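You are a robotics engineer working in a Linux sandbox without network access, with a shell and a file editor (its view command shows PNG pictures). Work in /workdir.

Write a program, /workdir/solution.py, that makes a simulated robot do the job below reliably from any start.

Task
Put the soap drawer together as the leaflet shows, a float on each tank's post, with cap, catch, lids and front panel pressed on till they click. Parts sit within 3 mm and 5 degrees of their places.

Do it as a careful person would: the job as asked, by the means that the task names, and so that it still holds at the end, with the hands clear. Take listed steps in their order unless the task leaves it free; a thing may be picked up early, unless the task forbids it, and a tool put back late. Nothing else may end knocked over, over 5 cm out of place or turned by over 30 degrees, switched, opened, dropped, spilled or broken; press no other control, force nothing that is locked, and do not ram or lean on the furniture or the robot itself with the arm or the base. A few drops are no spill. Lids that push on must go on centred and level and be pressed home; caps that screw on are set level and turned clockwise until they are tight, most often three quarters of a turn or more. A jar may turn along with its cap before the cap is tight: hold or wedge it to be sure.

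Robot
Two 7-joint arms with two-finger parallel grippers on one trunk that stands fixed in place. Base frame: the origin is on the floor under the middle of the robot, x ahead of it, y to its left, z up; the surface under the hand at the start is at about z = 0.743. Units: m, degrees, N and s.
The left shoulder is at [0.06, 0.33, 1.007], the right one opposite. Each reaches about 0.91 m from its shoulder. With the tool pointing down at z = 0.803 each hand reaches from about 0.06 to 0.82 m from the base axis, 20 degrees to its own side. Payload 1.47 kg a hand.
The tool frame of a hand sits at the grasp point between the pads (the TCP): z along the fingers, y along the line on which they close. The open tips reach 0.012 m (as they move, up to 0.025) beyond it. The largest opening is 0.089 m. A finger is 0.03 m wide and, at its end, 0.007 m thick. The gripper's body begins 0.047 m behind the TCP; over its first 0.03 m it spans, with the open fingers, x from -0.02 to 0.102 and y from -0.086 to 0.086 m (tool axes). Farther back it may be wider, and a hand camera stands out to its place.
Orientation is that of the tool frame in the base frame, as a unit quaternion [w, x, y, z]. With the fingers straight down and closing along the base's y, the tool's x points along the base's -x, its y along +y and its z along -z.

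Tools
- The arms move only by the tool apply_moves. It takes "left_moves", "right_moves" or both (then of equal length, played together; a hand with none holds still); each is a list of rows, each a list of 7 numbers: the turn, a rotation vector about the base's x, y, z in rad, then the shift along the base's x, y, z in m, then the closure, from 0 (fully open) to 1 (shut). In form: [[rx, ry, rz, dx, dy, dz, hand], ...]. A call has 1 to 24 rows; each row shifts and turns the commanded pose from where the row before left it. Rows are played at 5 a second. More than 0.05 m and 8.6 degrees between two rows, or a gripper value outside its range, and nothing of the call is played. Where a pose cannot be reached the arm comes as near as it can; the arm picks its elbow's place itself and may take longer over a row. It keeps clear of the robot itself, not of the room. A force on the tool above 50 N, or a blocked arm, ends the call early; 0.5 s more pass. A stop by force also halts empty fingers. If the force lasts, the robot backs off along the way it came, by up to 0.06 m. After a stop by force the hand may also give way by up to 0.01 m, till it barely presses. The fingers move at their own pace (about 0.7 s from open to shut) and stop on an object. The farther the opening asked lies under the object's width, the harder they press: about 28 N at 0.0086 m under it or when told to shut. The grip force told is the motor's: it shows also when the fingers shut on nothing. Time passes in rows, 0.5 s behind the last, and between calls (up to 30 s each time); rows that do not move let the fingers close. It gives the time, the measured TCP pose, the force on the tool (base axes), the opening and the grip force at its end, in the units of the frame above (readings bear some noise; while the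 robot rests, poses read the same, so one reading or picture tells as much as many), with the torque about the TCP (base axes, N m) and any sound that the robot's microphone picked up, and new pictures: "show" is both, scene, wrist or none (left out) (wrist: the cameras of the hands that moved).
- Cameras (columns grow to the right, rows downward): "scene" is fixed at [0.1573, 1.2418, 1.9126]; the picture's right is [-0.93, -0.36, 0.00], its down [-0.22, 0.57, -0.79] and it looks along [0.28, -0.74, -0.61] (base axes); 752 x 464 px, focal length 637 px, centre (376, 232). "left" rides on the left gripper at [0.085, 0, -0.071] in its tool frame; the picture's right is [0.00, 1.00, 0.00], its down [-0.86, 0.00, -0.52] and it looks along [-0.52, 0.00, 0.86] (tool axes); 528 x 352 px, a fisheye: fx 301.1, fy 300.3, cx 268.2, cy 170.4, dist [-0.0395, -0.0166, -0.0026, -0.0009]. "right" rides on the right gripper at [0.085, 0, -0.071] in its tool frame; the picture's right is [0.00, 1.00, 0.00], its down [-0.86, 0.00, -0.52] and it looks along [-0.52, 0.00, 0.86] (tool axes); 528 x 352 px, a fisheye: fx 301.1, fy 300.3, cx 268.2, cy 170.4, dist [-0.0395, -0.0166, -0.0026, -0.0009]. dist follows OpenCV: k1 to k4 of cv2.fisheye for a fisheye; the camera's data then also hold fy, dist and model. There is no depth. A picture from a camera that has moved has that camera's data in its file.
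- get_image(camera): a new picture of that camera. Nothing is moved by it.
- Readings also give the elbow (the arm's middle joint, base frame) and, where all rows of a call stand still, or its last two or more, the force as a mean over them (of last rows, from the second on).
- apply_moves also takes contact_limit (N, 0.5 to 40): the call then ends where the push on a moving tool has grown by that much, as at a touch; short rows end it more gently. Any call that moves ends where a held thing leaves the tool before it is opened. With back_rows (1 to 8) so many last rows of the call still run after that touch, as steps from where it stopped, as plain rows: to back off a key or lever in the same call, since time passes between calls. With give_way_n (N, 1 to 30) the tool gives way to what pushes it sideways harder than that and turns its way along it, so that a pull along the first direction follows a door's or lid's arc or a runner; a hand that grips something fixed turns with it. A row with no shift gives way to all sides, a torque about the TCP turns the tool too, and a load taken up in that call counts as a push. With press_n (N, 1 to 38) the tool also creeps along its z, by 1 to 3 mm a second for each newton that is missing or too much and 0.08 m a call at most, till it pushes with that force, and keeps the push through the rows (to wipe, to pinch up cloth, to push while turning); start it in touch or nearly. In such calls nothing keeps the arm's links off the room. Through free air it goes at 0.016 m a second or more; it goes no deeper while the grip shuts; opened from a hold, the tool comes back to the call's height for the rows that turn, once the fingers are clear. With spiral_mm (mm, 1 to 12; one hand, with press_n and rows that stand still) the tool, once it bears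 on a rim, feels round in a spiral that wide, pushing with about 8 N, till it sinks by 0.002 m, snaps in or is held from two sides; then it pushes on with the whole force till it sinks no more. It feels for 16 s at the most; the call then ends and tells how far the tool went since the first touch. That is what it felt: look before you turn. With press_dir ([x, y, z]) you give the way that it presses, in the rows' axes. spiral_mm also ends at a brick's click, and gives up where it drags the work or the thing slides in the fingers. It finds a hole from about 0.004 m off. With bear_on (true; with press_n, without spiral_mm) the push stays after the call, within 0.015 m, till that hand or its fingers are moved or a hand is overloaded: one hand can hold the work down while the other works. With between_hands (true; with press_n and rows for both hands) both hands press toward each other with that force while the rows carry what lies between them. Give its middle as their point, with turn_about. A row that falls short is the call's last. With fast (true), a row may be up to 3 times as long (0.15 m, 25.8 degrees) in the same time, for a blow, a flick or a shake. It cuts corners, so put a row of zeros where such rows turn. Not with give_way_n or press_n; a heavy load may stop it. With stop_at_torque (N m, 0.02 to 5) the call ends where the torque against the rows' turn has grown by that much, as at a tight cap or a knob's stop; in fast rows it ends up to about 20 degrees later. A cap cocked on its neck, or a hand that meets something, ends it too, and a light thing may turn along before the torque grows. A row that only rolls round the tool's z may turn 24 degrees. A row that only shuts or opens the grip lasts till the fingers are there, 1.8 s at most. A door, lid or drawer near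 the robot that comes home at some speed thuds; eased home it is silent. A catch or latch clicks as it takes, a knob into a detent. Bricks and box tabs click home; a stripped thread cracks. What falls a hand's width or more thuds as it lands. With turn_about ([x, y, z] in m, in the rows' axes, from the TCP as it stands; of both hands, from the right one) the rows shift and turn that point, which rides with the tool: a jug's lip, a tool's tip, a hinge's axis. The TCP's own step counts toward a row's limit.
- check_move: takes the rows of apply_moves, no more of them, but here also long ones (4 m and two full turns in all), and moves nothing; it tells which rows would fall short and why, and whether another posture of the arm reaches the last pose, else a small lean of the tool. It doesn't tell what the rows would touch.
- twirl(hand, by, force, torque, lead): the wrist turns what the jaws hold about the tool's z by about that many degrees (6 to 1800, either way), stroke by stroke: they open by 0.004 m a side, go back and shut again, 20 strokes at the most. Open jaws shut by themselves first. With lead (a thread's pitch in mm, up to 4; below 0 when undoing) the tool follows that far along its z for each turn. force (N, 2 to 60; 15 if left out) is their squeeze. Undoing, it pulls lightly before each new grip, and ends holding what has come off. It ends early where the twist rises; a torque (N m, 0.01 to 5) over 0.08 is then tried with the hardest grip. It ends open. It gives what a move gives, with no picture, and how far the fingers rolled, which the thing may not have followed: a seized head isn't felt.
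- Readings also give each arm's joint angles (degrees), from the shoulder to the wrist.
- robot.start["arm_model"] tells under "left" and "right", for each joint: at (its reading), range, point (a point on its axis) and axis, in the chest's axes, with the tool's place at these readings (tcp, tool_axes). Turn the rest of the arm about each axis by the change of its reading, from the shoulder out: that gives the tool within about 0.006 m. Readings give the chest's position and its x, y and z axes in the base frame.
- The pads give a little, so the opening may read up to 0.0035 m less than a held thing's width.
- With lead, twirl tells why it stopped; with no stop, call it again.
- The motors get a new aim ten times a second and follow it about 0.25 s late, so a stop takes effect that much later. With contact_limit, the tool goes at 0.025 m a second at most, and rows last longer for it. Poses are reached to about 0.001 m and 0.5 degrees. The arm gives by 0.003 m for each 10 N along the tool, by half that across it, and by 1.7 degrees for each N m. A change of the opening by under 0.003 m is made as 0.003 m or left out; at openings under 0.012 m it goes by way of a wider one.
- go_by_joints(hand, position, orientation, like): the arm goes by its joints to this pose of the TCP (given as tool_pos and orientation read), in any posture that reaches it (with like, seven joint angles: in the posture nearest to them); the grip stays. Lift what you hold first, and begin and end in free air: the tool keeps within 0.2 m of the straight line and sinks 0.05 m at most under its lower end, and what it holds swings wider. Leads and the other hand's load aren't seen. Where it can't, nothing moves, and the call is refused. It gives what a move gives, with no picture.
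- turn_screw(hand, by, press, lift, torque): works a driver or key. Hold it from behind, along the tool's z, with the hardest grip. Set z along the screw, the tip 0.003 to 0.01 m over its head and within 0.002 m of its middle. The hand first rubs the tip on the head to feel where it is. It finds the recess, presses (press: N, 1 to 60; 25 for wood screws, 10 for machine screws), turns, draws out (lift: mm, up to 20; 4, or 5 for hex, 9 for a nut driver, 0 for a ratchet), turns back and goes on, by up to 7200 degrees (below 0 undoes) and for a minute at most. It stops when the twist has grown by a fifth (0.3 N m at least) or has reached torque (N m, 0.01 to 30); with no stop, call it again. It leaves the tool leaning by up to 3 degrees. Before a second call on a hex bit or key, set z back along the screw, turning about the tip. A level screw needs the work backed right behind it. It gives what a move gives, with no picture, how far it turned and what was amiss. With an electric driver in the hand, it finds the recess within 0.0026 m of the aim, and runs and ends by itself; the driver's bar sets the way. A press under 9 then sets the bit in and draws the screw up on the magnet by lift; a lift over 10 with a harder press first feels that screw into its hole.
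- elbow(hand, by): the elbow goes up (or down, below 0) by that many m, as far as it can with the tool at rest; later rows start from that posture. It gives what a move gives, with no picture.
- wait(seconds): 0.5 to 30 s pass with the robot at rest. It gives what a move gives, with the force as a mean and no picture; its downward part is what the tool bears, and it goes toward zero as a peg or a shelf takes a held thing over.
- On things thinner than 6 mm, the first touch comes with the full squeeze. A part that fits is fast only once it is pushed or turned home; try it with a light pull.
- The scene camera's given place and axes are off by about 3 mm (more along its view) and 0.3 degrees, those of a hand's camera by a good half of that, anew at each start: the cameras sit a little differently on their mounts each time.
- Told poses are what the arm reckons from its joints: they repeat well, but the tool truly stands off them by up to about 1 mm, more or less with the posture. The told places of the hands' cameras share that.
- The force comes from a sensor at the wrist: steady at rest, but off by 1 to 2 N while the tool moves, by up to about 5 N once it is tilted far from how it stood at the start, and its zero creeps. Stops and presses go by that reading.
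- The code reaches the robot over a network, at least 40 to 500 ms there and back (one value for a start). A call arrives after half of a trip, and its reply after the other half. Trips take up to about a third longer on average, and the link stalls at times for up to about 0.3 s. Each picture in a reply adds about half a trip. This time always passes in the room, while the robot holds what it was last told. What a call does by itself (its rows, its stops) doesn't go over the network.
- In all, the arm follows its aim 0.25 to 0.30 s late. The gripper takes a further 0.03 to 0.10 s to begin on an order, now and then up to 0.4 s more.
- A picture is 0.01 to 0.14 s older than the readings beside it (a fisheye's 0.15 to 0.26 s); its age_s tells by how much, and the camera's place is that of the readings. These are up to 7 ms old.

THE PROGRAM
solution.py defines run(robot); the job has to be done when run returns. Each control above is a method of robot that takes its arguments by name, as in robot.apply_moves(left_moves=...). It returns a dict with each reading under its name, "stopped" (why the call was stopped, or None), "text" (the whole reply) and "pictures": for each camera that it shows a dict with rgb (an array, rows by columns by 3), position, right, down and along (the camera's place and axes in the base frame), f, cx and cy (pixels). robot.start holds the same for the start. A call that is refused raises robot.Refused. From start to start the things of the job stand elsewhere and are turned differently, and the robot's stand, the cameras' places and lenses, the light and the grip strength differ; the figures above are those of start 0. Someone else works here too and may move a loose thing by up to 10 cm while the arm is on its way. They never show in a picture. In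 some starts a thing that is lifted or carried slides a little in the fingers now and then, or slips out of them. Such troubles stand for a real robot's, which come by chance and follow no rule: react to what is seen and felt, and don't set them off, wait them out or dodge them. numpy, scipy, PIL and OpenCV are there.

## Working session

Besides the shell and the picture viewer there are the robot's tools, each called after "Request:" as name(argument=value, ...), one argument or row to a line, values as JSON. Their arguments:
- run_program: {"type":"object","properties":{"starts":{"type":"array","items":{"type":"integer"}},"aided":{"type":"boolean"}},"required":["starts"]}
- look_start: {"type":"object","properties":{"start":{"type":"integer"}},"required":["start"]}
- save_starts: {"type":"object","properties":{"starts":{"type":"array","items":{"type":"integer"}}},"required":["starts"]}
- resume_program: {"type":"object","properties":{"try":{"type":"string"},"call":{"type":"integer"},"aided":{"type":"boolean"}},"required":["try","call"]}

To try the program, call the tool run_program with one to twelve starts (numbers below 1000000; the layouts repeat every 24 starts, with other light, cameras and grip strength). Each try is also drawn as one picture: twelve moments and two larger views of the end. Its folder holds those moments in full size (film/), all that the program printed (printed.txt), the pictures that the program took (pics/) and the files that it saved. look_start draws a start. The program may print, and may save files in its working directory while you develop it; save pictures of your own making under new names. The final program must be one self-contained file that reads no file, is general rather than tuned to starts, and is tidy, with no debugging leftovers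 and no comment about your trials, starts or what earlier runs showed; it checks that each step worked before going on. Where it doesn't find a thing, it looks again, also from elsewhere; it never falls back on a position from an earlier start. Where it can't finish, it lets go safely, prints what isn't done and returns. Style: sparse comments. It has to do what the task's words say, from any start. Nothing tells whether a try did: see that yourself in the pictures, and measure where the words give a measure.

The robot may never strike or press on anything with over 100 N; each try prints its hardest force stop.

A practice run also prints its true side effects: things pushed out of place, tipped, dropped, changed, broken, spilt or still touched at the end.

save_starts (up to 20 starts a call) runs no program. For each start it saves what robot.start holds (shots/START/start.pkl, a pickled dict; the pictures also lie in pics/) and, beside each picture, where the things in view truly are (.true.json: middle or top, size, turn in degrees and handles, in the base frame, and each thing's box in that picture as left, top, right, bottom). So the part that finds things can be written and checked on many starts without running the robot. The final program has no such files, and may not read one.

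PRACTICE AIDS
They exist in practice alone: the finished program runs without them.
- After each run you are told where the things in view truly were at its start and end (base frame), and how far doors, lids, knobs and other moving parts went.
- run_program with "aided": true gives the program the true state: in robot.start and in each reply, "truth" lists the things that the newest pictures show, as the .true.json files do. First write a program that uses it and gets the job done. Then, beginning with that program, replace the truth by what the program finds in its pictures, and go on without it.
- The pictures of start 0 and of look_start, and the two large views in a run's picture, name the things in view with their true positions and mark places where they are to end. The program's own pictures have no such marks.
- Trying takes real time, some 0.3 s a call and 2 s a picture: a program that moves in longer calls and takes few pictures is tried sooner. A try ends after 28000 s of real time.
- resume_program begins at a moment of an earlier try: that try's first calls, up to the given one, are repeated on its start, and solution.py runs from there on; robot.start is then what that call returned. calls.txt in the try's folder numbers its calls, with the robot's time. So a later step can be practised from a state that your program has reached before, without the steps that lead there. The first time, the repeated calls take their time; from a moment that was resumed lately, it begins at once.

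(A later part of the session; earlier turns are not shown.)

```bash
cd /workdir; mkdir -p v; python3 -c "
import json,glob
for s in range(24):
    th={}
    for c in ['scene','left','right']:
        for t in json.load(open(f'shots/{s}/pics/000_{c}.true.json'))['things']:
            th[(t['name'],tuple(t['centre']))]=t
    import pickle
    d=pickle.load(open(f'shots/{s}/start.pkl','rb'))
    print('---',s,d['left_tool_pos'],d['right_tool_pos'],d['chest position'],d['pictures']['scene']['position'])
    for k,t in sorted(th.items()):
        print('  %-22s'%t['name'],t['centre'],t['size'],t['yaw'],t['tilt'],t['foot_top_z'],{a:b for a,b in t.items() if a not in('name','centre','size','yaw','tilt','foot_top_z','box')} or '')
" > v/truth.txt; head -c 29000 v/truth.txt
```

```text
--- 0 [0.4452, 0.1281, 1.0268] [0.4702, -0.3379, 1.0218] [0.0001, 0.0001, 1.007] [0.1573 1.2418 1.9126]
  blue detergent tank    [0.636, 0.146, 0.772] [0.049, 0.163, 0.058] 90.0 0 [0.743, 0.801] 
  blue tank lid          [0.545, -0.338, 0.754] [0.049, 0.151, 0.022] -84.0 0 [0.743, 0.765] 
  drawer front panel     [0.796, 0.209, 0.778] [0.206, 0.021, 0.07] -100.0 0 [0.743, 0.813] 
  pink softener tank     [0.56, -0.249, 0.772] [0.049, 0.163, 0.058] -104.0 0 [0.743, 0.801] 
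  pink tank lid          [0.583, 0.246, 0.754] [0.049, 0.151, 0.022] -101.0 0 [0.743, 0.765] 
  powder flap            [0.763, -0.446, 0.777] [0.073, 0.006, 0.06] -66.0 3 [0.747, 0.807] 
  release catch          [0.73, 0.274, 0.753] [0.026, 0.024, 0.02] 102.0 0 [0.743, 0.763] 
  siphon cap             [0.706, -0.349, 0.761] [0.042, 0.042, 0.052] -133.0 75 [0.728, 0.794] 
  slotted rest           [0.761, -0.446, 0.751] [0.1, 0.05, 0.016] -66.0 0 [0.743, 0.759] 
  soap drawer            [0.609, -0.055, 0.77] [0.186, 0.224, 0.048] -58.0 0 [0.746, 0.794] 
  tank float             [0.406, -0.329, 0.752] [0.028, 0.028, 0.018] 111.0 0 [0.743, 0.761] 
  tank float             [0.628, 0.309, 0.752] [0.028, 0.028, 0.018] 104.0 0 [0.743, 0.761] 
--- 1 [0.4605, 0.6559, 1.0887] [0.4279, -0.1777, 1.0459] [0.0001, -0.0, 1.0071] [0.4615 0.8717 1.6213]
  blue detergent tank    [0.587, 0.177, 0.776] [0.049, 0.163, 0.058] -92.0 0 [0.747, 0.805] 
  blue tank lid          [0.509, -0.286, 0.758] [0.049, 0.151, 0.022] -99.0 0 [0.747, 0.769] 
  drawer front panel     [0.771, 0.262, 0.782] [0.206, 0.021, 0.07] -94.0 0 [0.747, 0.817] 
  pink softener tank     [0.55, -0.186, 0.776] [0.049, 0.163, 0.058] -93.0 0 [0.747, 0.805] 
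  pink tank lid          [0.582, 0.261, 0.758] [0.049, 0.151, 0.022] -97.0 0 [0.747, 0.769] 
  powder flap            [0.647, -0.418, 0.781] [0.073, 0.006, 0.06] -107.0 3 [0.751, 0.811] 
  release catch          [0.65, 0.326, 0.757] [0.026, 0.024, 0.02] -95.0 0 [0.747, 0.767] 
  siphon cap             [0.744, -0.206, 0.766] [0.042, 0.042, 0.052] -35.0 75 [0.73, 0.801] 
  slotted rest           [0.645, -0.417, 0.755] [0.1, 0.05, 0.016] -107.0 0 [0.747, 0.763] 
  soap drawer            [0.644, 0.003, 0.774] [0.186, 0.224, 0.048] -90.0 0 [0.75, 0.798] 
  tank float             [0.483, -0.388, 0.756] [0.028, 0.028, 0.018] -120.0 0 [0.747, 0.765] 
  tank float             [0.715, 0.314, 0.756] [0.028, 0.028, 0.018] 82.0 0 [0.747, 0.765] 
--- 2 [0.4254, 0.1829, 1.0777] [0.3432, -0.6131, 1.0191] [0.0001, -0.0002, 1.007] [ 0.3103 -0.9193  1.4871]
  blue detergent tank    [0.609, 0.18, 0.77] [0.049, 0.163, 0.058] -93.0 0 [0.741, 0.799] 
  blue tank lid          [0.657, -0.277, 0.752] [0.049, 0.151, 0.022] -88.0 0 [0.741, 0.763] 
  drawer front panel     [0.818, 0.317, 0.776] [0.206, 0.021, 0.07] -93.0 0 [0.741, 0.811] 
  pink softener tank     [0.677, -0.208, 0.77] [0.049, 0.163, 0.058] -92.0 0 [0.741, 0.799] 
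  pink tank lid          [0.691, 0.296, 0.752] [0.049, 0.151, 0.022] -97.0 0 [0.741, 0.763] 
  powder flap            [0.678, -0.376, 0.775] [0.073, 0.006, 0.06] -81.0 3 [0.745, 0.805] 
  release catch          [0.72, 0.412, 0.751] [0.026, 0.024, 0.02] -93.0 0 [0.741, 0.761] 
  siphon cap             [0.781, -0.28, 0.767] [0.042, 0.042, 0.052] 100.0 0 [0.741, 0.793] 
  soap drawer            [0.683, -0.009, 0.768] [0.186, 0.224, 0.048] 174.0 0 [0.744, 0.792] 
  tank float             [0.534, -0.251, 0.75] [0.028, 0.028, 0.018] 63.0 0 [0.741, 0.759] 
  tank float             [0.665, 0.362, 0.75] [0.028, 0.028, 0.018] 81.0 0 [0.741, 0.759] 
--- 3 [0.4168, 0.2026, 1.0478] [0.4615, -0.1647, 1.0587] [0.0, -0.0, 1.0069] [-0.0432  1.0305  2.124 ]
  blue detergent tank    [0.591, 0.24, 0.778] [0.049, 0.163, 0.058] 89.0 0 [0.749, 0.807] 
  blue tank lid          [0.669, -0.265, 0.76] [0.049, 0.151, 0.022] -96.0 0 [0.749, 0.771] 
  drawer front panel     [0.771, 0.295, 0.784] [0.206, 0.021, 0.07] -101.0 0 [0.749, 0.819] 
  pink softener tank     [0.575, -0.162, 0.778] [0.049, 0.163, 0.058] -99.0 0 [0.749, 0.807] 
  pink tank lid          [0.564, 0.321, 0.76] [0.049, 0.151, 0.022] -98.0 0 [0.749, 0.771] 
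  powder flap            [0.604, -0.353, 0.783] [0.073, 0.006, 0.06] -83.0 3 [0.753, 0.813] 
  release catch          [0.721, 0.404, 0.759] [0.026, 0.024, 0.02] -84.0 0 [0.749, 0.769] 
  siphon cap             [0.714, -0.165, 0.775] [0.042, 0.042, 0.052] 91.0 0 [0.749, 0.801] 
  slotted rest           [0.602, -0.353, 0.757] [0.1, 0.05, 0.016] -83.0 0 [0.749, 0.765] 
  soap drawer            [0.638, 0.035, 0.776] [0.186, 0.224, 0.048] -95.0 0 [0.752, 0.8] 
  tank float             [0.518, -0.313, 0.758] [0.028, 0.028, 0.018] 74.0 0 [0.749, 0.767] 
  tank float             [0.556, 0.39, 0.758] [0.028, 0.028, 0.018] 63.0 0 [0.749, 0.767] 
--- 4 [0.4856, 0.1209, 1.0565] [0.4087, -0.2176, 1.0755] [-0.0001, 0.0, 1.007] [ 0.4639 -0.8379  1.3931]
  blue detergent tank    [0.562, 0.116, 0.772] [0.049, 0.163, 0.058] -73.0 0 [0.743, 0.801] 
  blue tank lid          [0.624, -0.366, 0.754] [0.049, 0.151, 0.022] -94.0 0 [0.743, 0.765] 
  drawer front panel     [0.723, 0.233, 0.778] [0.206, 0.021, 0.07] -80.0 0 [0.743, 0.813] 
  pink softener tank     [0.611, -0.261, 0.772] [0.049, 0.163, 0.058] -94.0 0 [0.743, 0.801] 
  pink tank lid          [0.598, 0.208, 0.754] [0.049, 0.151, 0.022] -85.0 0 [0.743, 0.765] 
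  powder flap            [0.776, -0.427, 0.777] [0.073, 0.006, 0.06] -68.0 3 [0.747, 0.807] 
  release catch          [0.521, 0.341, 0.753] [0.026, 0.024, 0.02] 29.0 0 [0.743, 0.763] 
  siphon cap             [0.739, -0.266, 0.769] [0.042, 0.042, 0.052] 88.0 0 [0.743, 0.795] 
  soap drawer            [0.609, -0.078, 0.77] [0.186, 0.224, 0.048] -92.0 0 [0.746, 0.794] 
  tank float             [0.497, -0.439, 0.752] [0.028, 0.028, 0.018] 118.0 0 [0.743, 0.761] 
  tank float             [0.622, 0.316, 0.752] [0.028, 0.028, 0.018] 82.0 0 [0.743, 0.761] 
--- 5 [0.4523, 0.2839, 1.0771] [0.4567, -0.0732, 1.0097] [-0.0, -0.0, 1.007] [0.5256 0.7964 1.6576]
  blue detergent tank    [0.557, 0.325, 0.777] [0.049, 0.163, 0.058] -107.0 0 [0.748, 0.806] 
  blue tank lid          [0.532, -0.123, 0.759] [0.049, 0.151, 0.022] -90.0 0 [0.748, 0.77] 
  drawer front panel     [0.774, 0.416, 0.783] [0.206, 0.021, 0.07] -95.0 0 [0.748, 0.818] 
  pink softener tank     [0.581, -0.049, 0.777] [0.049, 0.163, 0.058] -94.0 0 [0.748, 0.806] 
  pink tank lid          [0.617, 0.419, 0.759] [0.049, 0.151, 0.022] -88.0 0 [0.748, 0.77] 
  powder flap            [0.667, -0.257, 0.782] [0.073, 0.006, 0.06] -103.0 3 [0.752, 0.812] 
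  release catch          [0.665, 0.476, 0.758] [0.026, 0.024, 0.02] -97.0 0 [0.748, 0.768] 
  siphon cap             [0.672, -0.133, 0.766] [0.042, 0.042, 0.052] 80.0 75 [0.739, 0.793] 
  slotted rest           [0.665, -0.256, 0.756] [0.1, 0.05, 0.016] -103.0 0 [0.748, 0.764] 
  soap drawer            [0.639, 0.141, 0.775] [0.186, 0.224, 0.048] -94.0 0 [0.751, 0.799] 
  tank float             [0.474, -0.249, 0.757] [0.028, 0.028, 0.018] 103.0 0 [0.748, 0.766] 
  tank float             [0.563, 0.552, 0.757] [0.028, 0.028, 0.018] 125.0 0 [0.748, 0.766] 
--- 6 [0.3832, 0.0796, 1.0883] [0.4044, -0.224, 1.0618] [-0.0002, 0.0, 1.007] [0.5216 0.7634 1.3772]
  blue detergent tank    [0.58, 0.165, 0.762] [0.049, 0.163, 0.058] -87.0 0 [0.733, 0.791] 
  blue tank lid          [0.551, -0.317, 0.744] [0.049, 0.151, 0.022] -89.0 0 [0.733, 0.755] 
  drawer front panel     [0.733, 0.268, 0.768] [0.206, 0.021, 0.07] -89.0 0 [0.733, 0.803] 
  pink softener tank     [0.505, -0.188, 0.762] [0.049, 0.163, 0.058] -109.0 0 [0.733, 0.791] 
  pink tank lid          [0.576, 0.245, 0.744] [0.049, 0.151, 0.022] -93.0 0 [0.733, 0.755] 
  powder flap            [0.712, -0.363, 0.767] [0.073, 0.006, 0.06] -128.0 3 [0.737, 0.797] 
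  release catch          [0.678, 0.372, 0.743] [0.026, 0.024, 0.02] -105.0 0 [0.733, 0.753] 
  siphon cap             [0.734, -0.26, 0.751] [0.042, 0.042, 0.052] -176.0 75 [0.72, 0.782] 
  soap drawer            [0.598, -0.027, 0.76] [0.186, 0.224, 0.048] -95.0 0 [0.736, 0.784] 
  tank float             [0.506, -0.381, 0.742] [0.028, 0.028, 0.018] 65.0 0 [0.733, 0.751] 
  tank float             [0.658, 0.316, 0.742] [0.028, 0.028, 0.018] 179.0 0 [0.733, 0.751] 
--- 7 [0.4393, 0.1443, 1.0498] [0.3523, -0.604, 1.0161] [0.0001, 0.0001, 1.007] [ 0.3669 -0.8074  1.6287]
  blue detergent tank    [0.651, 0.189, 0.773] [0.049, 0.163, 0.058] -84.0 0 [0.744, 0.802] 
  blue tank lid          [0.749, -0.276, 0.755] [0.049, 0.151, 0.022] -82.0 0 [0.744, 0.766] 
  drawer front panel     [0.775, 0.353, 0.779] [0.206, 0.021, 0.07] -87.0 0 [0.744, 0.814] 
  pink softener tank     [0.631, -0.196, 0.773] [0.049, 0.163, 0.058] -83.0 0 [0.744, 0.802] 
  pink tank lid          [0.579, 0.269, 0.755] [0.049, 0.151, 0.022] -97.0 0 [0.744, 0.766] 
  powder flap            [0.764, -0.394, 0.778] [0.073, 0.006, 0.06] -51.0 3 [0.748, 0.808] 
  release catch          [0.713, 0.395, 0.754] [0.026, 0.024, 0.02] 26.0 0 [0.744, 0.764] 
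  siphon cap             [0.813, -0.198, 0.77] [0.042, 0.042, 0.052] 82.0 0 [0.744, 0.796] 
  soap drawer            [0.658, -0.009, 0.771] [0.186, 0.224, 0.048] 86.0 0 [0.747, 0.795] 
  tank float             [0.526, 0.37, 0.753] [0.028, 0.028, 0.018] -44.0 0 [0.744, 0.762] 
  tank float             [0.634, -0.262, 0.753] [0.028, 0.028, 0.018] 103.0 0 [0.744, 0.762] 
--- 8 [0.4143, 0.2663, 1.027] [0.4268, -0.1802, 1.0689] [0.0002, 0.0002, 1.0071] [0.4186 0.8764 1.4416]
  blue detergent tank    [0.57, 0.254, 0.761] [0.049, 0.163, 0.058] -84.0 0 [0.732, 0.79] 
  blue tank lid          [0.637, -0.198, 0.743] [0.049, 0.151, 0.022] -78.0 0 [0.732, 0.754] 
  drawer front panel     [0.731, 0.372, 0.767] [0.206, 0.021, 0.07] -81.0 0 [0.732, 0.802] 
  pink softener tank     [0.645, -0.108, 0.761] [0.049, 0.163, 0.058] -82.0 0 [0.732, 0.79] 
  pink tank lid          [0.606, 0.381, 0.743] [0.049, 0.151, 0.022] -90.0 0 [0.732, 0.754] 
  powder flap            [0.694, -0.296, 0.766] [0.073, 0.006, 0.06] -71.0 3 [0.736, 0.796] 
  release catch          [0.683, 0.501, 0.742] [0.026, 0.024, 0.02] -85.0 0 [0.732, 0.752] 
  siphon cap             [0.845, -0.103, 0.758] [0.042, 0.042, 0.052] 89.0 0 [0.732, 0.784] 
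  slotted rest           [0.692, -0.297, 0.74] [0.1, 0.05, 0.016] -71.0 0 [0.732, 0.748] 
  soap drawer            [0.637, 0.09, 0.759] [0.186, 0.224, 0.048] -83.0 0 [0.735, 0.783] 
  tank float             [0.448, 0.425, 0.741] [0.028, 0.028, 0.018] 9.0 0 [0.732, 0.75] 
  tank float             [0.589, -0.298, 0.741] [0.028, 0.028, 0.018] 83.0 0 [0.732, 0.75] 
--- 9 [0.3758, 0.5767, 1.0892] [0.4095, -0.2155, 1.087] [-0.0001, -0.0, 1.0069] [0.5554 0.8114 1.6465]
  blue detergent tank    [0.662, 0.184, 0.761] [0.049, 0.163, 0.058] -100.0 0 [0.732, 0.79] 
  blue tank lid          [0.619, -0.293, 0.743] [0.049, 0.151, 0.022] -81.0 0 [0.732, 0.754] 
  drawer front panel     [0.866, 0.23, 0.767] [0.206, 0.021, 0.07] -86.0 0 [0.732, 0.802] 
  pink softener tank     [0.619, -0.204, 0.761] [0.049, 0.163, 0.058] -93.0 0 [0.732, 0.79] 
  pink tank lid          [0.704, 0.27, 0.743] [0.049, 0.151, 0.022] -110.0 0 [0.732, 0.754] 
  powder flap            [0.777, -0.417, 0.766] [0.073, 0.006, 0.06] -86.0 3 [0.736, 0.796] 
  release catch          [0.589, 0.303, 0.742] [0.026, 0.024, 0.02] 121.0 0 [0.732, 0.752] 
  siphon cap             [0.749, -0.288, 0.758] [0.042, 0.042, 0.052] 81.0 0 [0.732, 0.784] 
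  soap drawer            [0.695, -0.027, 0.759] [0.186, 0.224, 0.048] 168.0 0 [0.735, 0.783] 
  tank float             [0.493, -0.382, 0.741] [0.028, 0.028, 0.018] -16.0 0 [0.732, 0.75] 
  tank float             [0.727, 0.385, 0.741] [0.028, 0.028, 0.018] 96.0 0 [0.732, 0.75] 
--- 10 [0.4721, 0.2494, 1.0014] [0.453, -0.0921, 1.0069] [-0.0002, -0.0001, 1.007] [0.2474 0.8418 1.415 ]
  blue detergent tank    [0.555, 0.311, 0.761] [0.049, 0.163, 0.058] -84.0 0 [0.732, 0.79] 
  blue tank lid          [0.531, -0.194, 0.743] [0.049, 0.151, 0.022] -89.0 0 [0.732, 0.754] 
  drawer front panel     [0.723, 0.374, 0.767] [0.206, 0.021, 0.07] -93.0 0 [0.732, 0.802] 
  pink softener tank     [0.511, -0.067, 0.761] [0.049, 0.163, 0.058] -117.0 0 [0.732, 0.79] 
  pink tank lid          [0.512, 0.41, 0.743] [0.049, 0.151, 0.022] -84.0 0 [0.732, 0.754] 
  powder flap            [0.723, -0.212, 0.766] [0.073, 0.006, 0.06] -82.0 3 [0.736, 0.796] 
  release catch          [0.65, 0.413, 0.742] [0.026, 0.024, 0.02] -112.0 0 [0.732, 0.752] 
  siphon cap             [0.706, -0.108, 0.758] [0.042, 0.042, 0.052] 86.0 0 [0.732, 0.784] 
  slotted rest           [0.721, -0.213, 0.74] [0.1, 0.05, 0.016] -82.0 0 [0.732, 0.748] 
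  soap drawer            [0.591, 0.143, 0.759] [0.186, 0.224, 0.048] 1.0 0 [0.735, 0.783] 
  tank float             [0.536, 0.509, 0.741] [0.028, 0.028, 0.018] 115.0 0 [0.732, 0.75] 
  tank float             [0.587, -0.273, 0.741] [0.028, 0.028, 0.018] 59.0 0 [0.732, 0.75] 
--- 11 [0.4556, 0.6621, 1.0188] [0.338, -0.6181, 1.0957] [-0.0001, 0.0001, 1.0071] [ 0.0359 -0.5591  1.7526]
  blue detergent tank    [0.604, 0.166, 0.775] [0.049, 0.163, 0.058] -74.0 0 [0.746, 0.804] 
  blue tank lid          [0.591, -0.283, 0.757] [0.049, 0.151, 0.022] -103.0 0 [0.746, 0.768] 
  drawer front panel     [0.832, 0.259, 0.781] [0.206, 0.021, 0.07] -85.0 0 [0.746, 0.816] 
  pink softener tank     [0.576, -0.198, 0.775] [0.049, 0.163, 0.058] -101.0 0 [0.746, 0.804] 
  pink tank lid          [0.685, 0.263, 0.757] [0.049, 0.151, 0.022] 93.0 0 [0.746, 0.768] 
  powder flap            [0.758, -0.394, 0.78] [0.073, 0.006, 0.06] -83.0 3 [0.75, 0.81] 
  release catch          [0.733, 0.356, 0.756] [0.026, 0.024, 0.02] -112.0 0 [0.746, 0.766] 
  siphon cap             [0.74, -0.208, 0.772] [0.042, 0.042, 0.052] 89.0 0 [0.746, 0.798] 
  soap drawer            [0.665, -0.025, 0.773] [0.186, 0.224, 0.048] -96.0 0 [0.749, 0.797] 
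  tank float             [0.466, -0.349, 0.755] [0.028, 0.028, 0.018] 2.0 0 [0.746, 0.764] 
  tank float             [0.588, 0.408, 0.755] [0.028, 0.028, 0.018] -77.0 0 [0.746, 0.764] 
--- 12 [0.4681, 0.2576, 1.0021] [0.3778, -0.5736, 1.0727] [-0.0001, -0.0001, 1.0072] [ 0.2468 -0.5902  1.739 ]
  blue detergent tank    [0.594, 0.291, 0.761] [0.049, 0.163, 0.058] -94.0 0 [0.732, 0.79] 
  blue tank lid          [0.583, -0.19, 0.743] [0.049, 0.151, 0.022] -86.0 0 [0.732, 0.754] 
  drawer front panel     [0.739, 0.356, 0.767] [0.206, 0.021, 0.07] -89.0 0 [0.732, 0.802] 
  pink softener tank     [0.593, -0.094, 0.761] [0.049, 0.163, 0.058] -100.0 0 [0.732, 0.79] 
  pink tank lid          [0.513, 0.376, 0.743] [0.049, 0.151, 0.022] -84.0 0 [0.732, 0.754] 
  powder flap            [0.805, -0.257, 0.766] [0.073, 0.006, 0.06] -96.0 3 [0.736, 0.796] 
  release catch          [0.602, 0.448, 0.742] [0.026, 0.024, 0.02] -93.0 0 [0.732, 0.752] 
  siphon cap             [0.782, -0.118, 0.758] [0.042, 0.042, 0.052] 91.0 0 [0.732, 0.784] 
  soap drawer            [0.63, 0.11, 0.759] [0.186, 0.224, 0.048] -89.0 0 [0.735, 0.783] 
  tank float             [0.498, -0.299, 0.741] [0.028, 0.028, 0.018] 54.0 0 [0.732, 0.75] 
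  tank float             [0.659, 0.482, 0.741] [0.028, 0.028, 0.018] 81.0 0 [0.732, 0.75] 
--- 13 [0.4394, 0.1458, 1.0373] [0.4099, -0.2142, 1.0345] [-0.0001, -0.0002, 1.0069] [ 0.2718 -0.7484  1.3944]
  blue detergent tank    [0.582, 0.223, 0.769] [0.049, 0.163, 0.058] -86.0 0 [0.74, 0.798] 
  blue tank lid          [0.636, -0.252, 0.751] [0.049, 0.151, 0.022] -91.0 0 [0.74, 0.762] 
  drawer front panel     [0.742, 0.358, 0.775] [0.206, 0.021, 0.07] -97.0 0 [0.74, 0.81] 
  pink softener tank     [0.629, -0.166, 0.769] [0.049, 0.163, 0.058] -95.0 0 [0.74, 0.798] 
  pink tank lid          [0.6, 0.315, 0.751] [0.049, 0.151, 0.022] -76.0 0 [0.74, 0.762] 
  powder flap            [0.724, -0.369, 0.774] [0.073, 0.006, 0.06] -55.0 3 [0.744, 0.804] 
  release catch          [0.629, 0.383, 0.75] [0.026, 0.024, 0.02] -85.0 0 [0.74, 0.76] 
  siphon cap             [0.789, -0.231, 0.766] [0.042, 0.042, 0.052] 128.0 0 [0.74, 0.792] 
  soap drawer            [0.647, 0.036, 0.767] [0.186, 0.224, 0.048] -32.0 0 [0.743, 0.791] 
  tank float             [0.489, 0.301, 0.749] [0.028, 0.028, 0.018] -95.0 0 [0.74, 0.758] 
  tank float             [0.629, -0.382, 0.749] [0.028, 0.028, 0.018] 120.0 0 [0.74, 0.758] 
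--- 14 [0.4464, 0.1205, 1.0577] [0.3421, -0.6145, 1.0412] [0.0, 0.0, 1.0072] [ 0.258  -0.8541  1.5483]
  blue detergent tank    [0.552, 0.199, 0.765] [0.049, 0.163, 0.058] -84.0 0 [0.736, 0.794] 
  blue tank lid          [0.628, -0.283, 0.747] [0.049, 0.151, 0.022] -63.0 0 [0.736, 0.758] 
  drawer front panel     [0.755, 0.347, 0.746] [0.206, 0.021, 0.07] -79.0 90 [0.736, 0.757] 
  pink softener tank     [0.569, -0.173, 0.765] [0.049, 0.163, 0.058] -102.0 0 [0.736, 0.794] 
  pink tank lid          [0.602, 0.286, 0.747] [0.049, 0.151, 0.022] -80.0 0 [0.736, 0.758] 
  powder flap            [0.835, -0.313, 0.77] [0.073, 0.006, 0.06] -103.0 3 [0.74, 0.8] 
  release catch          [0.616, 0.397, 0.746] [0.026, 0.024, 0.02] 150.0 0 [0.736, 0.756] 
  siphon cap             [0.794, -0.202, 0.762] [0.042, 0.042, 0.052] 95.0 0 [0.736, 0.788] 
  soap drawer            [0.657, 0.019, 0.763] [0.186, 0.224, 0.048] -83.0 0 [0.739, 0.787] 
  tank float             [0.453, 0.283, 0.745] [0.028, 0.028, 0.018] 71.0 0 [0.736, 0.754] 
  tank float             [0.71, -0.358, 0.745] [0.028, 0.028, 0.018] 108.0 0 [0.736, 0.754] 
--- 15 [0.3449, 0.6111, 1.0946] [0.4365, -0.1525, 0.9977] [-0.0001, 0.0002, 1.0069] [0.2561 0.2746 1.8894]
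  blue detergent tank    [0.581, 0.228, 0.768] [0.049, 0.163, 0.058] -93.0 0 [0.739, 0.797] 
  blue tank lid          [0.579, -0.21, 0.75] [0.049, 0.151, 0.022] -94.0 0 [0.739, 0.761] 
  drawer front panel     [0.772, 0.339, 0.774] [0.206, 0.021, 0.07] -112.0 0 [0.739, 0.809] 
  pink softener tank     [0.546, -0.121, 0.768] [0.049, 0.163, 0.058] -85.0 0 [0.739, 0.797] 
  pink tank lid          [0.564, 0.336, 0.75] [0.049, 0.151, 0.022] -120.0 0 [0.739, 0.761] 
  powder flap            [0.674, -0.356, 0.773] [0.073, 0.006, 0.06] -96.0 3 [0.743, 0.803] 
  release catch          [0.673, 0.329, 0.749] [0.026, 0.024, 0.02] -74.0 0 [0.739, 0.759] 
  siphon cap             [0.704, -0.213, 0.765] [0.042, 0.042, 0.052] 80.0 0 [0.739, 0.791] 
  slotted rest           [0.672, -0.355, 0.747] [0.1, 0.05, 0.016] -96.0 0 [0.739, 0.755] 
  soap drawer            [0.614, 0.058, 0.766] [0.186, 0.224, 0.048] -91.0 0 [0.742, 0.79] 
  tank float             [0.449, -0.325, 0.748] [0.028, 0.028, 0.018] 69.0 0 [0.739, 0.757] 
  tank float             [0.682, 0.435, 0.748] [0.028, 0.028, 0.018] 83.0 0 [0.739, 0.757] 
--- 16 [0.461, 0.2704, 1.0318] [0.4568, -0.0729, 1.0103] [0.0001, 0.0, 1.007] [-0.0764 -0.7138  2.2349]
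  blue detergent tank    [0.466, 0.373, 0.768] [0.049, 0.163, 0.058] -85.0 0 [0.739, 0.797] 
  blue tank lid          [0.662, -0.121, 0.75] [0.049, 0.151, 0.022] -90.0 0 [0.739, 0.761] 
  drawer front panel     [0.702, 0.442, 0.774] [0.206, 0.021, 0.07] -89.0 0 [0.739, 0.809] 
  leaflet                [0.865, 0.264, 0.871] [0.42, 0.193, 0.265] -84.0 0 [0.739, 1.004] 
  pink softener tank     [0.541, 0.022, 0.768] [0.049, 0.163, 0.058] -87.0 0 [0.739, 0.797] 
  pink tank lid          [0.561, 0.462, 0.75] [0.049, 0.151, 0.022] -102.0 0 [0.739, 0.761] 
  powder flap            [0.667, -0.217, 0.773] [0.073, 0.006, 0.06] -87.0 3 [0.743, 0.803] 
  release catch          [0.59, 0.563, 0.749] [0.026, 0.024, 0.02] -113.0 0 [0.739, 0.759] 
  siphon cap             [0.657, -0.018, 0.757] [0.042, 0.042, 0.052] 131.0 75 [0.725, 0.789] 
  slotted rest           [0.665, -0.217, 0.747] [0.1, 0.05, 0.016] -87.0 0 [0.739, 0.755] 
  soap drawer            [0.55, 0.175, 0.766] [0.186, 0.224, 0.048] 95.0 0 [0.742, 0.79] 
  tank float             [0.444, 0.466, 0.748] [0.028, 0.028, 0.018] -129.0 0 [0.739, 0.757] 
  tank float             [0.521, -0.179, 0.748] [0.028, 0.028, 0.018] 84.0 0 [0.739, 0.757] 
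--- 17 [0.4155, 0.2038, 1.0513] [0.555, -0.2884, 1.0053] [-0.0001, -0.0002, 1.0069] [0.2098 0.9311 1.7622]
  blue detergent tank    [0.52, 0.222, 0.759] [0.049, 0.163, 0.058] -95.0 0 [0.73, 0.788] 
  blue tank lid          [0.516, -0.248, 0.741] [0.049, 0.151, 0.022] -96.0 0 [0.73, 0.752] 
  drawer front panel     [0.759, 0.312, 0.765] [0.206, 0.021, 0.07] -97.0 0 [0.73, 0.8] 
  pink softener tank     [0.495, -0.148, 0.759] [0.049, 0.163, 0.058] -85.0 0 [0.73, 0.788] 
  pink tank lid          [0.585, 0.316, 0.741] [0.049, 0.151, 0.022] -89.0 0 [0.73, 0.752] 
  powder flap            [0.748, -0.359, 0.764] [0.073, 0.006, 0.06] -102.0 3 [0.734, 0.795] 
  release catch          [0.662, 0.385, 0.74] [0.026, 0.024, 0.02] 131.0 0 [0.73, 0.75] 
  siphon cap             [0.741, -0.17, 0.756] [0.042, 0.042, 0.052] 105.0 0 [0.73, 0.782] 
  slotted rest           [0.747, -0.358, 0.738] [0.1, 0.05, 0.016] -102.0 0 [0.73, 0.746] 
  soap drawer            [0.617, 0.014, 0.757] [0.186, 0.224, 0.048] -88.0 0 [0.733, 0.781] 
  tank float             [0.495, 0.407, 0.739] [0.028, 0.028, 0.018] -141.0 0 [0.73, 0.748] 
  tank float             [0.531, -0.326, 0.739] [0.028, 0.028, 0.018] 154.0 0 [0.73, 0.748] 
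--- 18 [0.4307, 0.1688, 1.0307] [0.4289, -0.1726, 1.0543] [-0.0001, 0.0001, 1.0068] [-0.1862  1.2738  1.7923]
  blue detergent tank    [0.504, 0.223, 0.764] [0.049, 0.163, 0.058] -97.0 0 [0.735, 0.793] 
  blue tank lid          [0.648, -0.237, 0.746] [0.049, 0.151, 0.022] -87.0 0 [0.735, 0.757] 
  drawer front panel     [0.736, 0.376, 0.77] [0.206, 0.021, 0.07] -84.0 0 [0.735, 0.805] 
  pink softener tank     [0.64, -0.15, 0.764] [0.049, 0.163, 0.058] -72.0 0 [0.735, 0.793] 
  pink tank lid          [0.608, 0.317, 0.746] [0.049, 0.151, 0.022] -89.0 0 [0.735, 0.757] 
  powder flap            [0.822, -0.262, 0.769] [0.073, 0.006, 0.06] -121.0 3 [0.739, 0.799] 
  release catch          [0.653, 0.397, 0.745] [0.026, 0.024, 0.02] -35.0 0 [0.735, 0.755] 
  siphon cap             [0.787, -0.15, 0.753] [0.042, 0.042, 0.052] -93.0 75 [0.718, 0.789] 
  soap drawer            [0.65, 0.043, 0.762] [0.186, 0.224, 0.048] -87.0 0 [0.738, 0.786] 
  tank float             [0.463, 0.362, 0.744] [0.028, 0.028, 0.018] 101.0 0 [0.735, 0.753] 
  tank float             [0.627, -0.334, 0.744] [0.028, 0.028, 0.018] -48.0 0 [0.735, 0.753] 
--- 19 [0.4681, 0.2566, 0.9995] [0.4783, -0.6325, 0.9967] [0.0001, -0.0001, 1.0069] [ 0.2624 -0.7948  1.6459]
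  blue detergent tank    [0.556, 0.291, 0.776] [0.049, 0.163, 0.058] -64.0 0 [0.747, 0.805] 
  blue tank lid          [0.729, -0.19, 0.758] [0.049, 0.151, 0.022] -87.0 0 [0.747, 0.769] 
  drawer front panel     [0.751, 0.404, 0.782] [0.206, 0.021, 0.07] -92.0 0 [0.747, 0.817] 
  pink softener tank     [0.63, -0.089, 0.776] [0.049, 0.163, 0.058] -84.0 0 [0.747, 0.805] 
  pink tank lid          [0.561, 0.398, 0.758] [0.049, 0.151, 0.022] -79.0 0 [0.747, 0.769] 
  powder flap            [0.719, -0.293, 0.781] [0.073, 0.006, 0.06] -52.0 3 [0.75, 0.811] 
  release catch          [0.696, 0.442, 0.757] [0.026, 0.024, 0.02] -87.0 0 [0.747, 0.767] 
  siphon cap             [0.779, -0.082, 0.773] [0.042, 0.042, 0.052] 70.0 0 [0.747, 0.799] 
  soap drawer            [0.658, 0.107, 0.774] [0.186, 0.224, 0.048] -100.0 0 [0.75, 0.798] 
  tank float             [0.502, 0.506, 0.756] [0.028, 0.028, 0.018] 119.0 0 [0.747, 0.765] 
  tank float             [0.613, -0.253, 0.756] [0.028, 0.028, 0.018] -57.0 0 [0.747, 0.765] 
--- 20 [0.3776, 0.1046, 1.0655] [0.4644, -0.2081, 1.0068] [0.0001, -0.0, 1.0071] [0.1945 0.999  1.6294]
  blue detergent tank    [0.639, 0.206, 0.77] [0.049, 0.163, 0.058] -77.0 0 [0.741, 0.799] 
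  blue tank lid          [0.591, -0.248, 0.752] [0.049, 0.151, 0.022] -94.0 0 [0.741, 0.763] 
  drawer front panel     [0.79, 0.254, 0.776] [0.206, 0.021, 0.07] -80.0 0 [0.741, 0.811] 
  pink softener tank     [0.557, -0.162, 0.77] [0.049, 0.163, 0.058] -84.0 0 [0.741, 0.799] 
  pink tank lid          [0.642, 0.307, 0.752] [0.049, 0.151, 0.022] -86.0 0 [0.741, 0.763] 
  powder flap            [0.702, -0.388, 0.775] [0.073, 0.006, 0.06] -93.0 3 [0.745, 0.805] 
  release catch          [0.671, 0.409, 0.751] [0.026, 0.024, 0.02] 140.0 0 [0.741, 0.761] 
  siphon cap             [0.769, -0.198, 0.759] [0.042, 0.042, 0.052] -116.0 75 [0.725, 0.794] 
  slotted rest           [0.7, -0.388, 0.749] [0.1, 0.05, 0.016] -93.0 0 [0.741, 0.757] 
  soap drawer            [0.639, 0.002, 0.768] [0.186, 0.224, 0.048] 95.0 0 [0.744, 0.792] 
  tank float             [0.503, 0.257, 0.75] [0.028, 0.028, 0.018] 102.0 0 [0.741, 0.759] 
  tank float             [0.631, -0.366, 0.75] [0.028, 0.028, 0.018] 10.0 0 [0.741, 0.759] 
--- 21 [0.4293, 0.3742, 1.0697] [0.4961, -0.0169, 1.0825] [-0.0, 0.0001, 1.007] [ 0.287  -0.5123  1.9665]
  blue detergent tank    [0.507, 0.405, 0.768] [0.049, 0.163, 0.058] -88.0 0 [0.739, 0.797] 
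  blue tank lid          [0.662, -0.081, 0.75] [0.049, 0.151, 0.022] -91.0 0 [0.739, 0.761] 
  drawer front panel     [0.72, 0.547, 0.774] [0.206, 0.021, 0.07] -103.0 0 [0.739, 0.809] 
  pink softener tank     [0.595, 0.019, 0.768] [0.049, 0.163, 0.058] -92.0 0 [0.739, 0.797] 
  pink tank lid          [0.58, 0.5, 0.75] [0.049, 0.151, 0.022] -84.0 0 [0.739, 0.761] 
  powder flap            [0.796, -0.122, 0.773] [0.073, 0.006, 0.06] -90.0 3 [0.743, 0.803] 
  release catch          [0.632, 0.628, 0.749] [0.026, 0.024, 0.02] -87.0 0 [0.739, 0.759] 
  siphon cap             [0.81, 0.049, 0.757] [0.042, 0.042, 0.052] -28.0 75 [0.724, 0.791] 
  soap drawer            [0.652, 0.207, 0.766] [0.186, 0.224, 0.048] -97.0 0 [0.742, 0.79] 
  tank float             [0.411, 0.554, 0.748] [0.028, 0.028, 0.018] 73.0 0 [0.739, 0.757] 
  tank float             [0.499, -0.171, 0.748] [0.028, 0.028, 0.018] 48.0 0 [0.739, 0.757] 
--- 22 [0.4274, 0.1785, 1.0786] [0.4322, -0.1676, 1.0396] [-0.0, -0.0002, 1.0071] [0.0488 0.6507 1.399 ]
  blue detergent tank    [0.593, 0.214, 0.766] [0.049, 0.163, 0.058] -88.0 0 [0.737, 0.795] 
  blue tank lid          [0.539, -0.268, 0.748] [0.049, 0.151, 0.022] -104.0 0 [0.737, 0.759] 
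  drawer front panel     [0.729, 0.318, 0.772] [0.206, 0.021, 0.07] -102.0 0 [0.737, 0.807] 
  pink softener tank     [0.571, -0.142, 0.766] [0.049, 0.163, 0.058] -90.0 0 [0.737, 0.795] 
  pink tank lid          [0.598, 0.316, 0.748] [0.049, 0.151, 0.022] -107.0 0 [0.737, 0.759] 
  powder flap            [0.68, -0.382, 0.771] [0.073, 0.006, 0.06] -105.0 3 [0.741, 0.801] 
  release catch          [0.589, 0.411, 0.747] [0.026, 0.024, 0.02] -41.0 0 [0.737, 0.757] 
  siphon cap             [0.686, -0.212, 0.756] [0.042, 0.042, 0.052] 167.0 75 [0.722, 0.789] 
  slotted rest           [0.678, -0.381, 0.745] [0.1, 0.05, 0.016] -105.0 0 [0.737, 0.753] 
  soap drawer            [0.604, 0.045, 0.764] [0.186, 0.224, 0.048] -66.0 0 [0.74, 0.788] 
  tank float             [0.442, 0.345, 0.746] [0.028, 0.028, 0.018] 53.0 0 [0.737, 0.755] 
  tank float             [0.604, -0.359, 0.746] [0.028, 0.028, 0.018] 109.0 0 [0.737, 0.755] 
--- 23 [0.4142, 0.4885, 1.0484] [0.433, -0.478, 1.0042] [-0.0001, -0.0, 1.0069] [-0.0833  1.5771  1.7807]
  blue detergent tank    [0.546, 0.458, 0.766] [0.049, 0.163, 0.058] -72.0 0 [0.737, 0.795] 
  blue tank lid          [0.64, -0.011, 0.748] [0.049, 0.151, 0.022] -87.0 0 [0.737, 0.759] 
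  drawer front panel     [0.709, 0.576, 0.747] [0.206, 0.021, 0.07] -121.0 90 [0.737, 0.758] 
  pink softener tank     [0.605, 0.068, 0.766] [0.049, 0.163, 0.058] -78.0 0 [0.737, 0.795] 
  pink tank lid          [0.519, 0.555, 0.748] [0.049, 0.151, 0.022] -88.0 0 [0.737, 0.759] 
  powder flap            [0.801, -0.083, 0.771] [0.073, 0.006, 0.06] -87.0 3 [0.741, 0.801] 
  release catch          [0.549, 0.671, 0.747] [0.026, 0.024, 0.02] -103.0 0 [0.737, 0.757] 
  siphon cap             [0.762, 0.097, 0.755] [0.042, 0.042, 0.052] 13.0 75 [0.722, 0.788] 
  soap drawer            [0.579, 0.265, 0.764] [0.186, 0.224, 0.048] 76.0 0 [0.74, 0.788] 
  tank float             [0.571, 0.625, 0.746] [0.028, 0.028, 0.018] 88.0 0 [0.737, 0.755] 
  tank float             [0.633, -0.113, 0.746] [0.028, 0.028, 0.018] 96.0 0 [0.737, 0.755] 
```

```bash
cd /workdir; python3 -c "
import cv2,numpy as np
for g in range(4):
    ims=[cv2.imread(f'shots/{s}/pics/000_scene.png') for s in range(g*6,g*6+6)]
    ims=[cv2.resize(i,(752,464)) for i in ims]
    cv2.imwrite(f'v/sc{g}.png',np.vstack([np.hstack(ims[i:i+2]) for i in (0,2,4)]))
"
```

```text
(no output)
```

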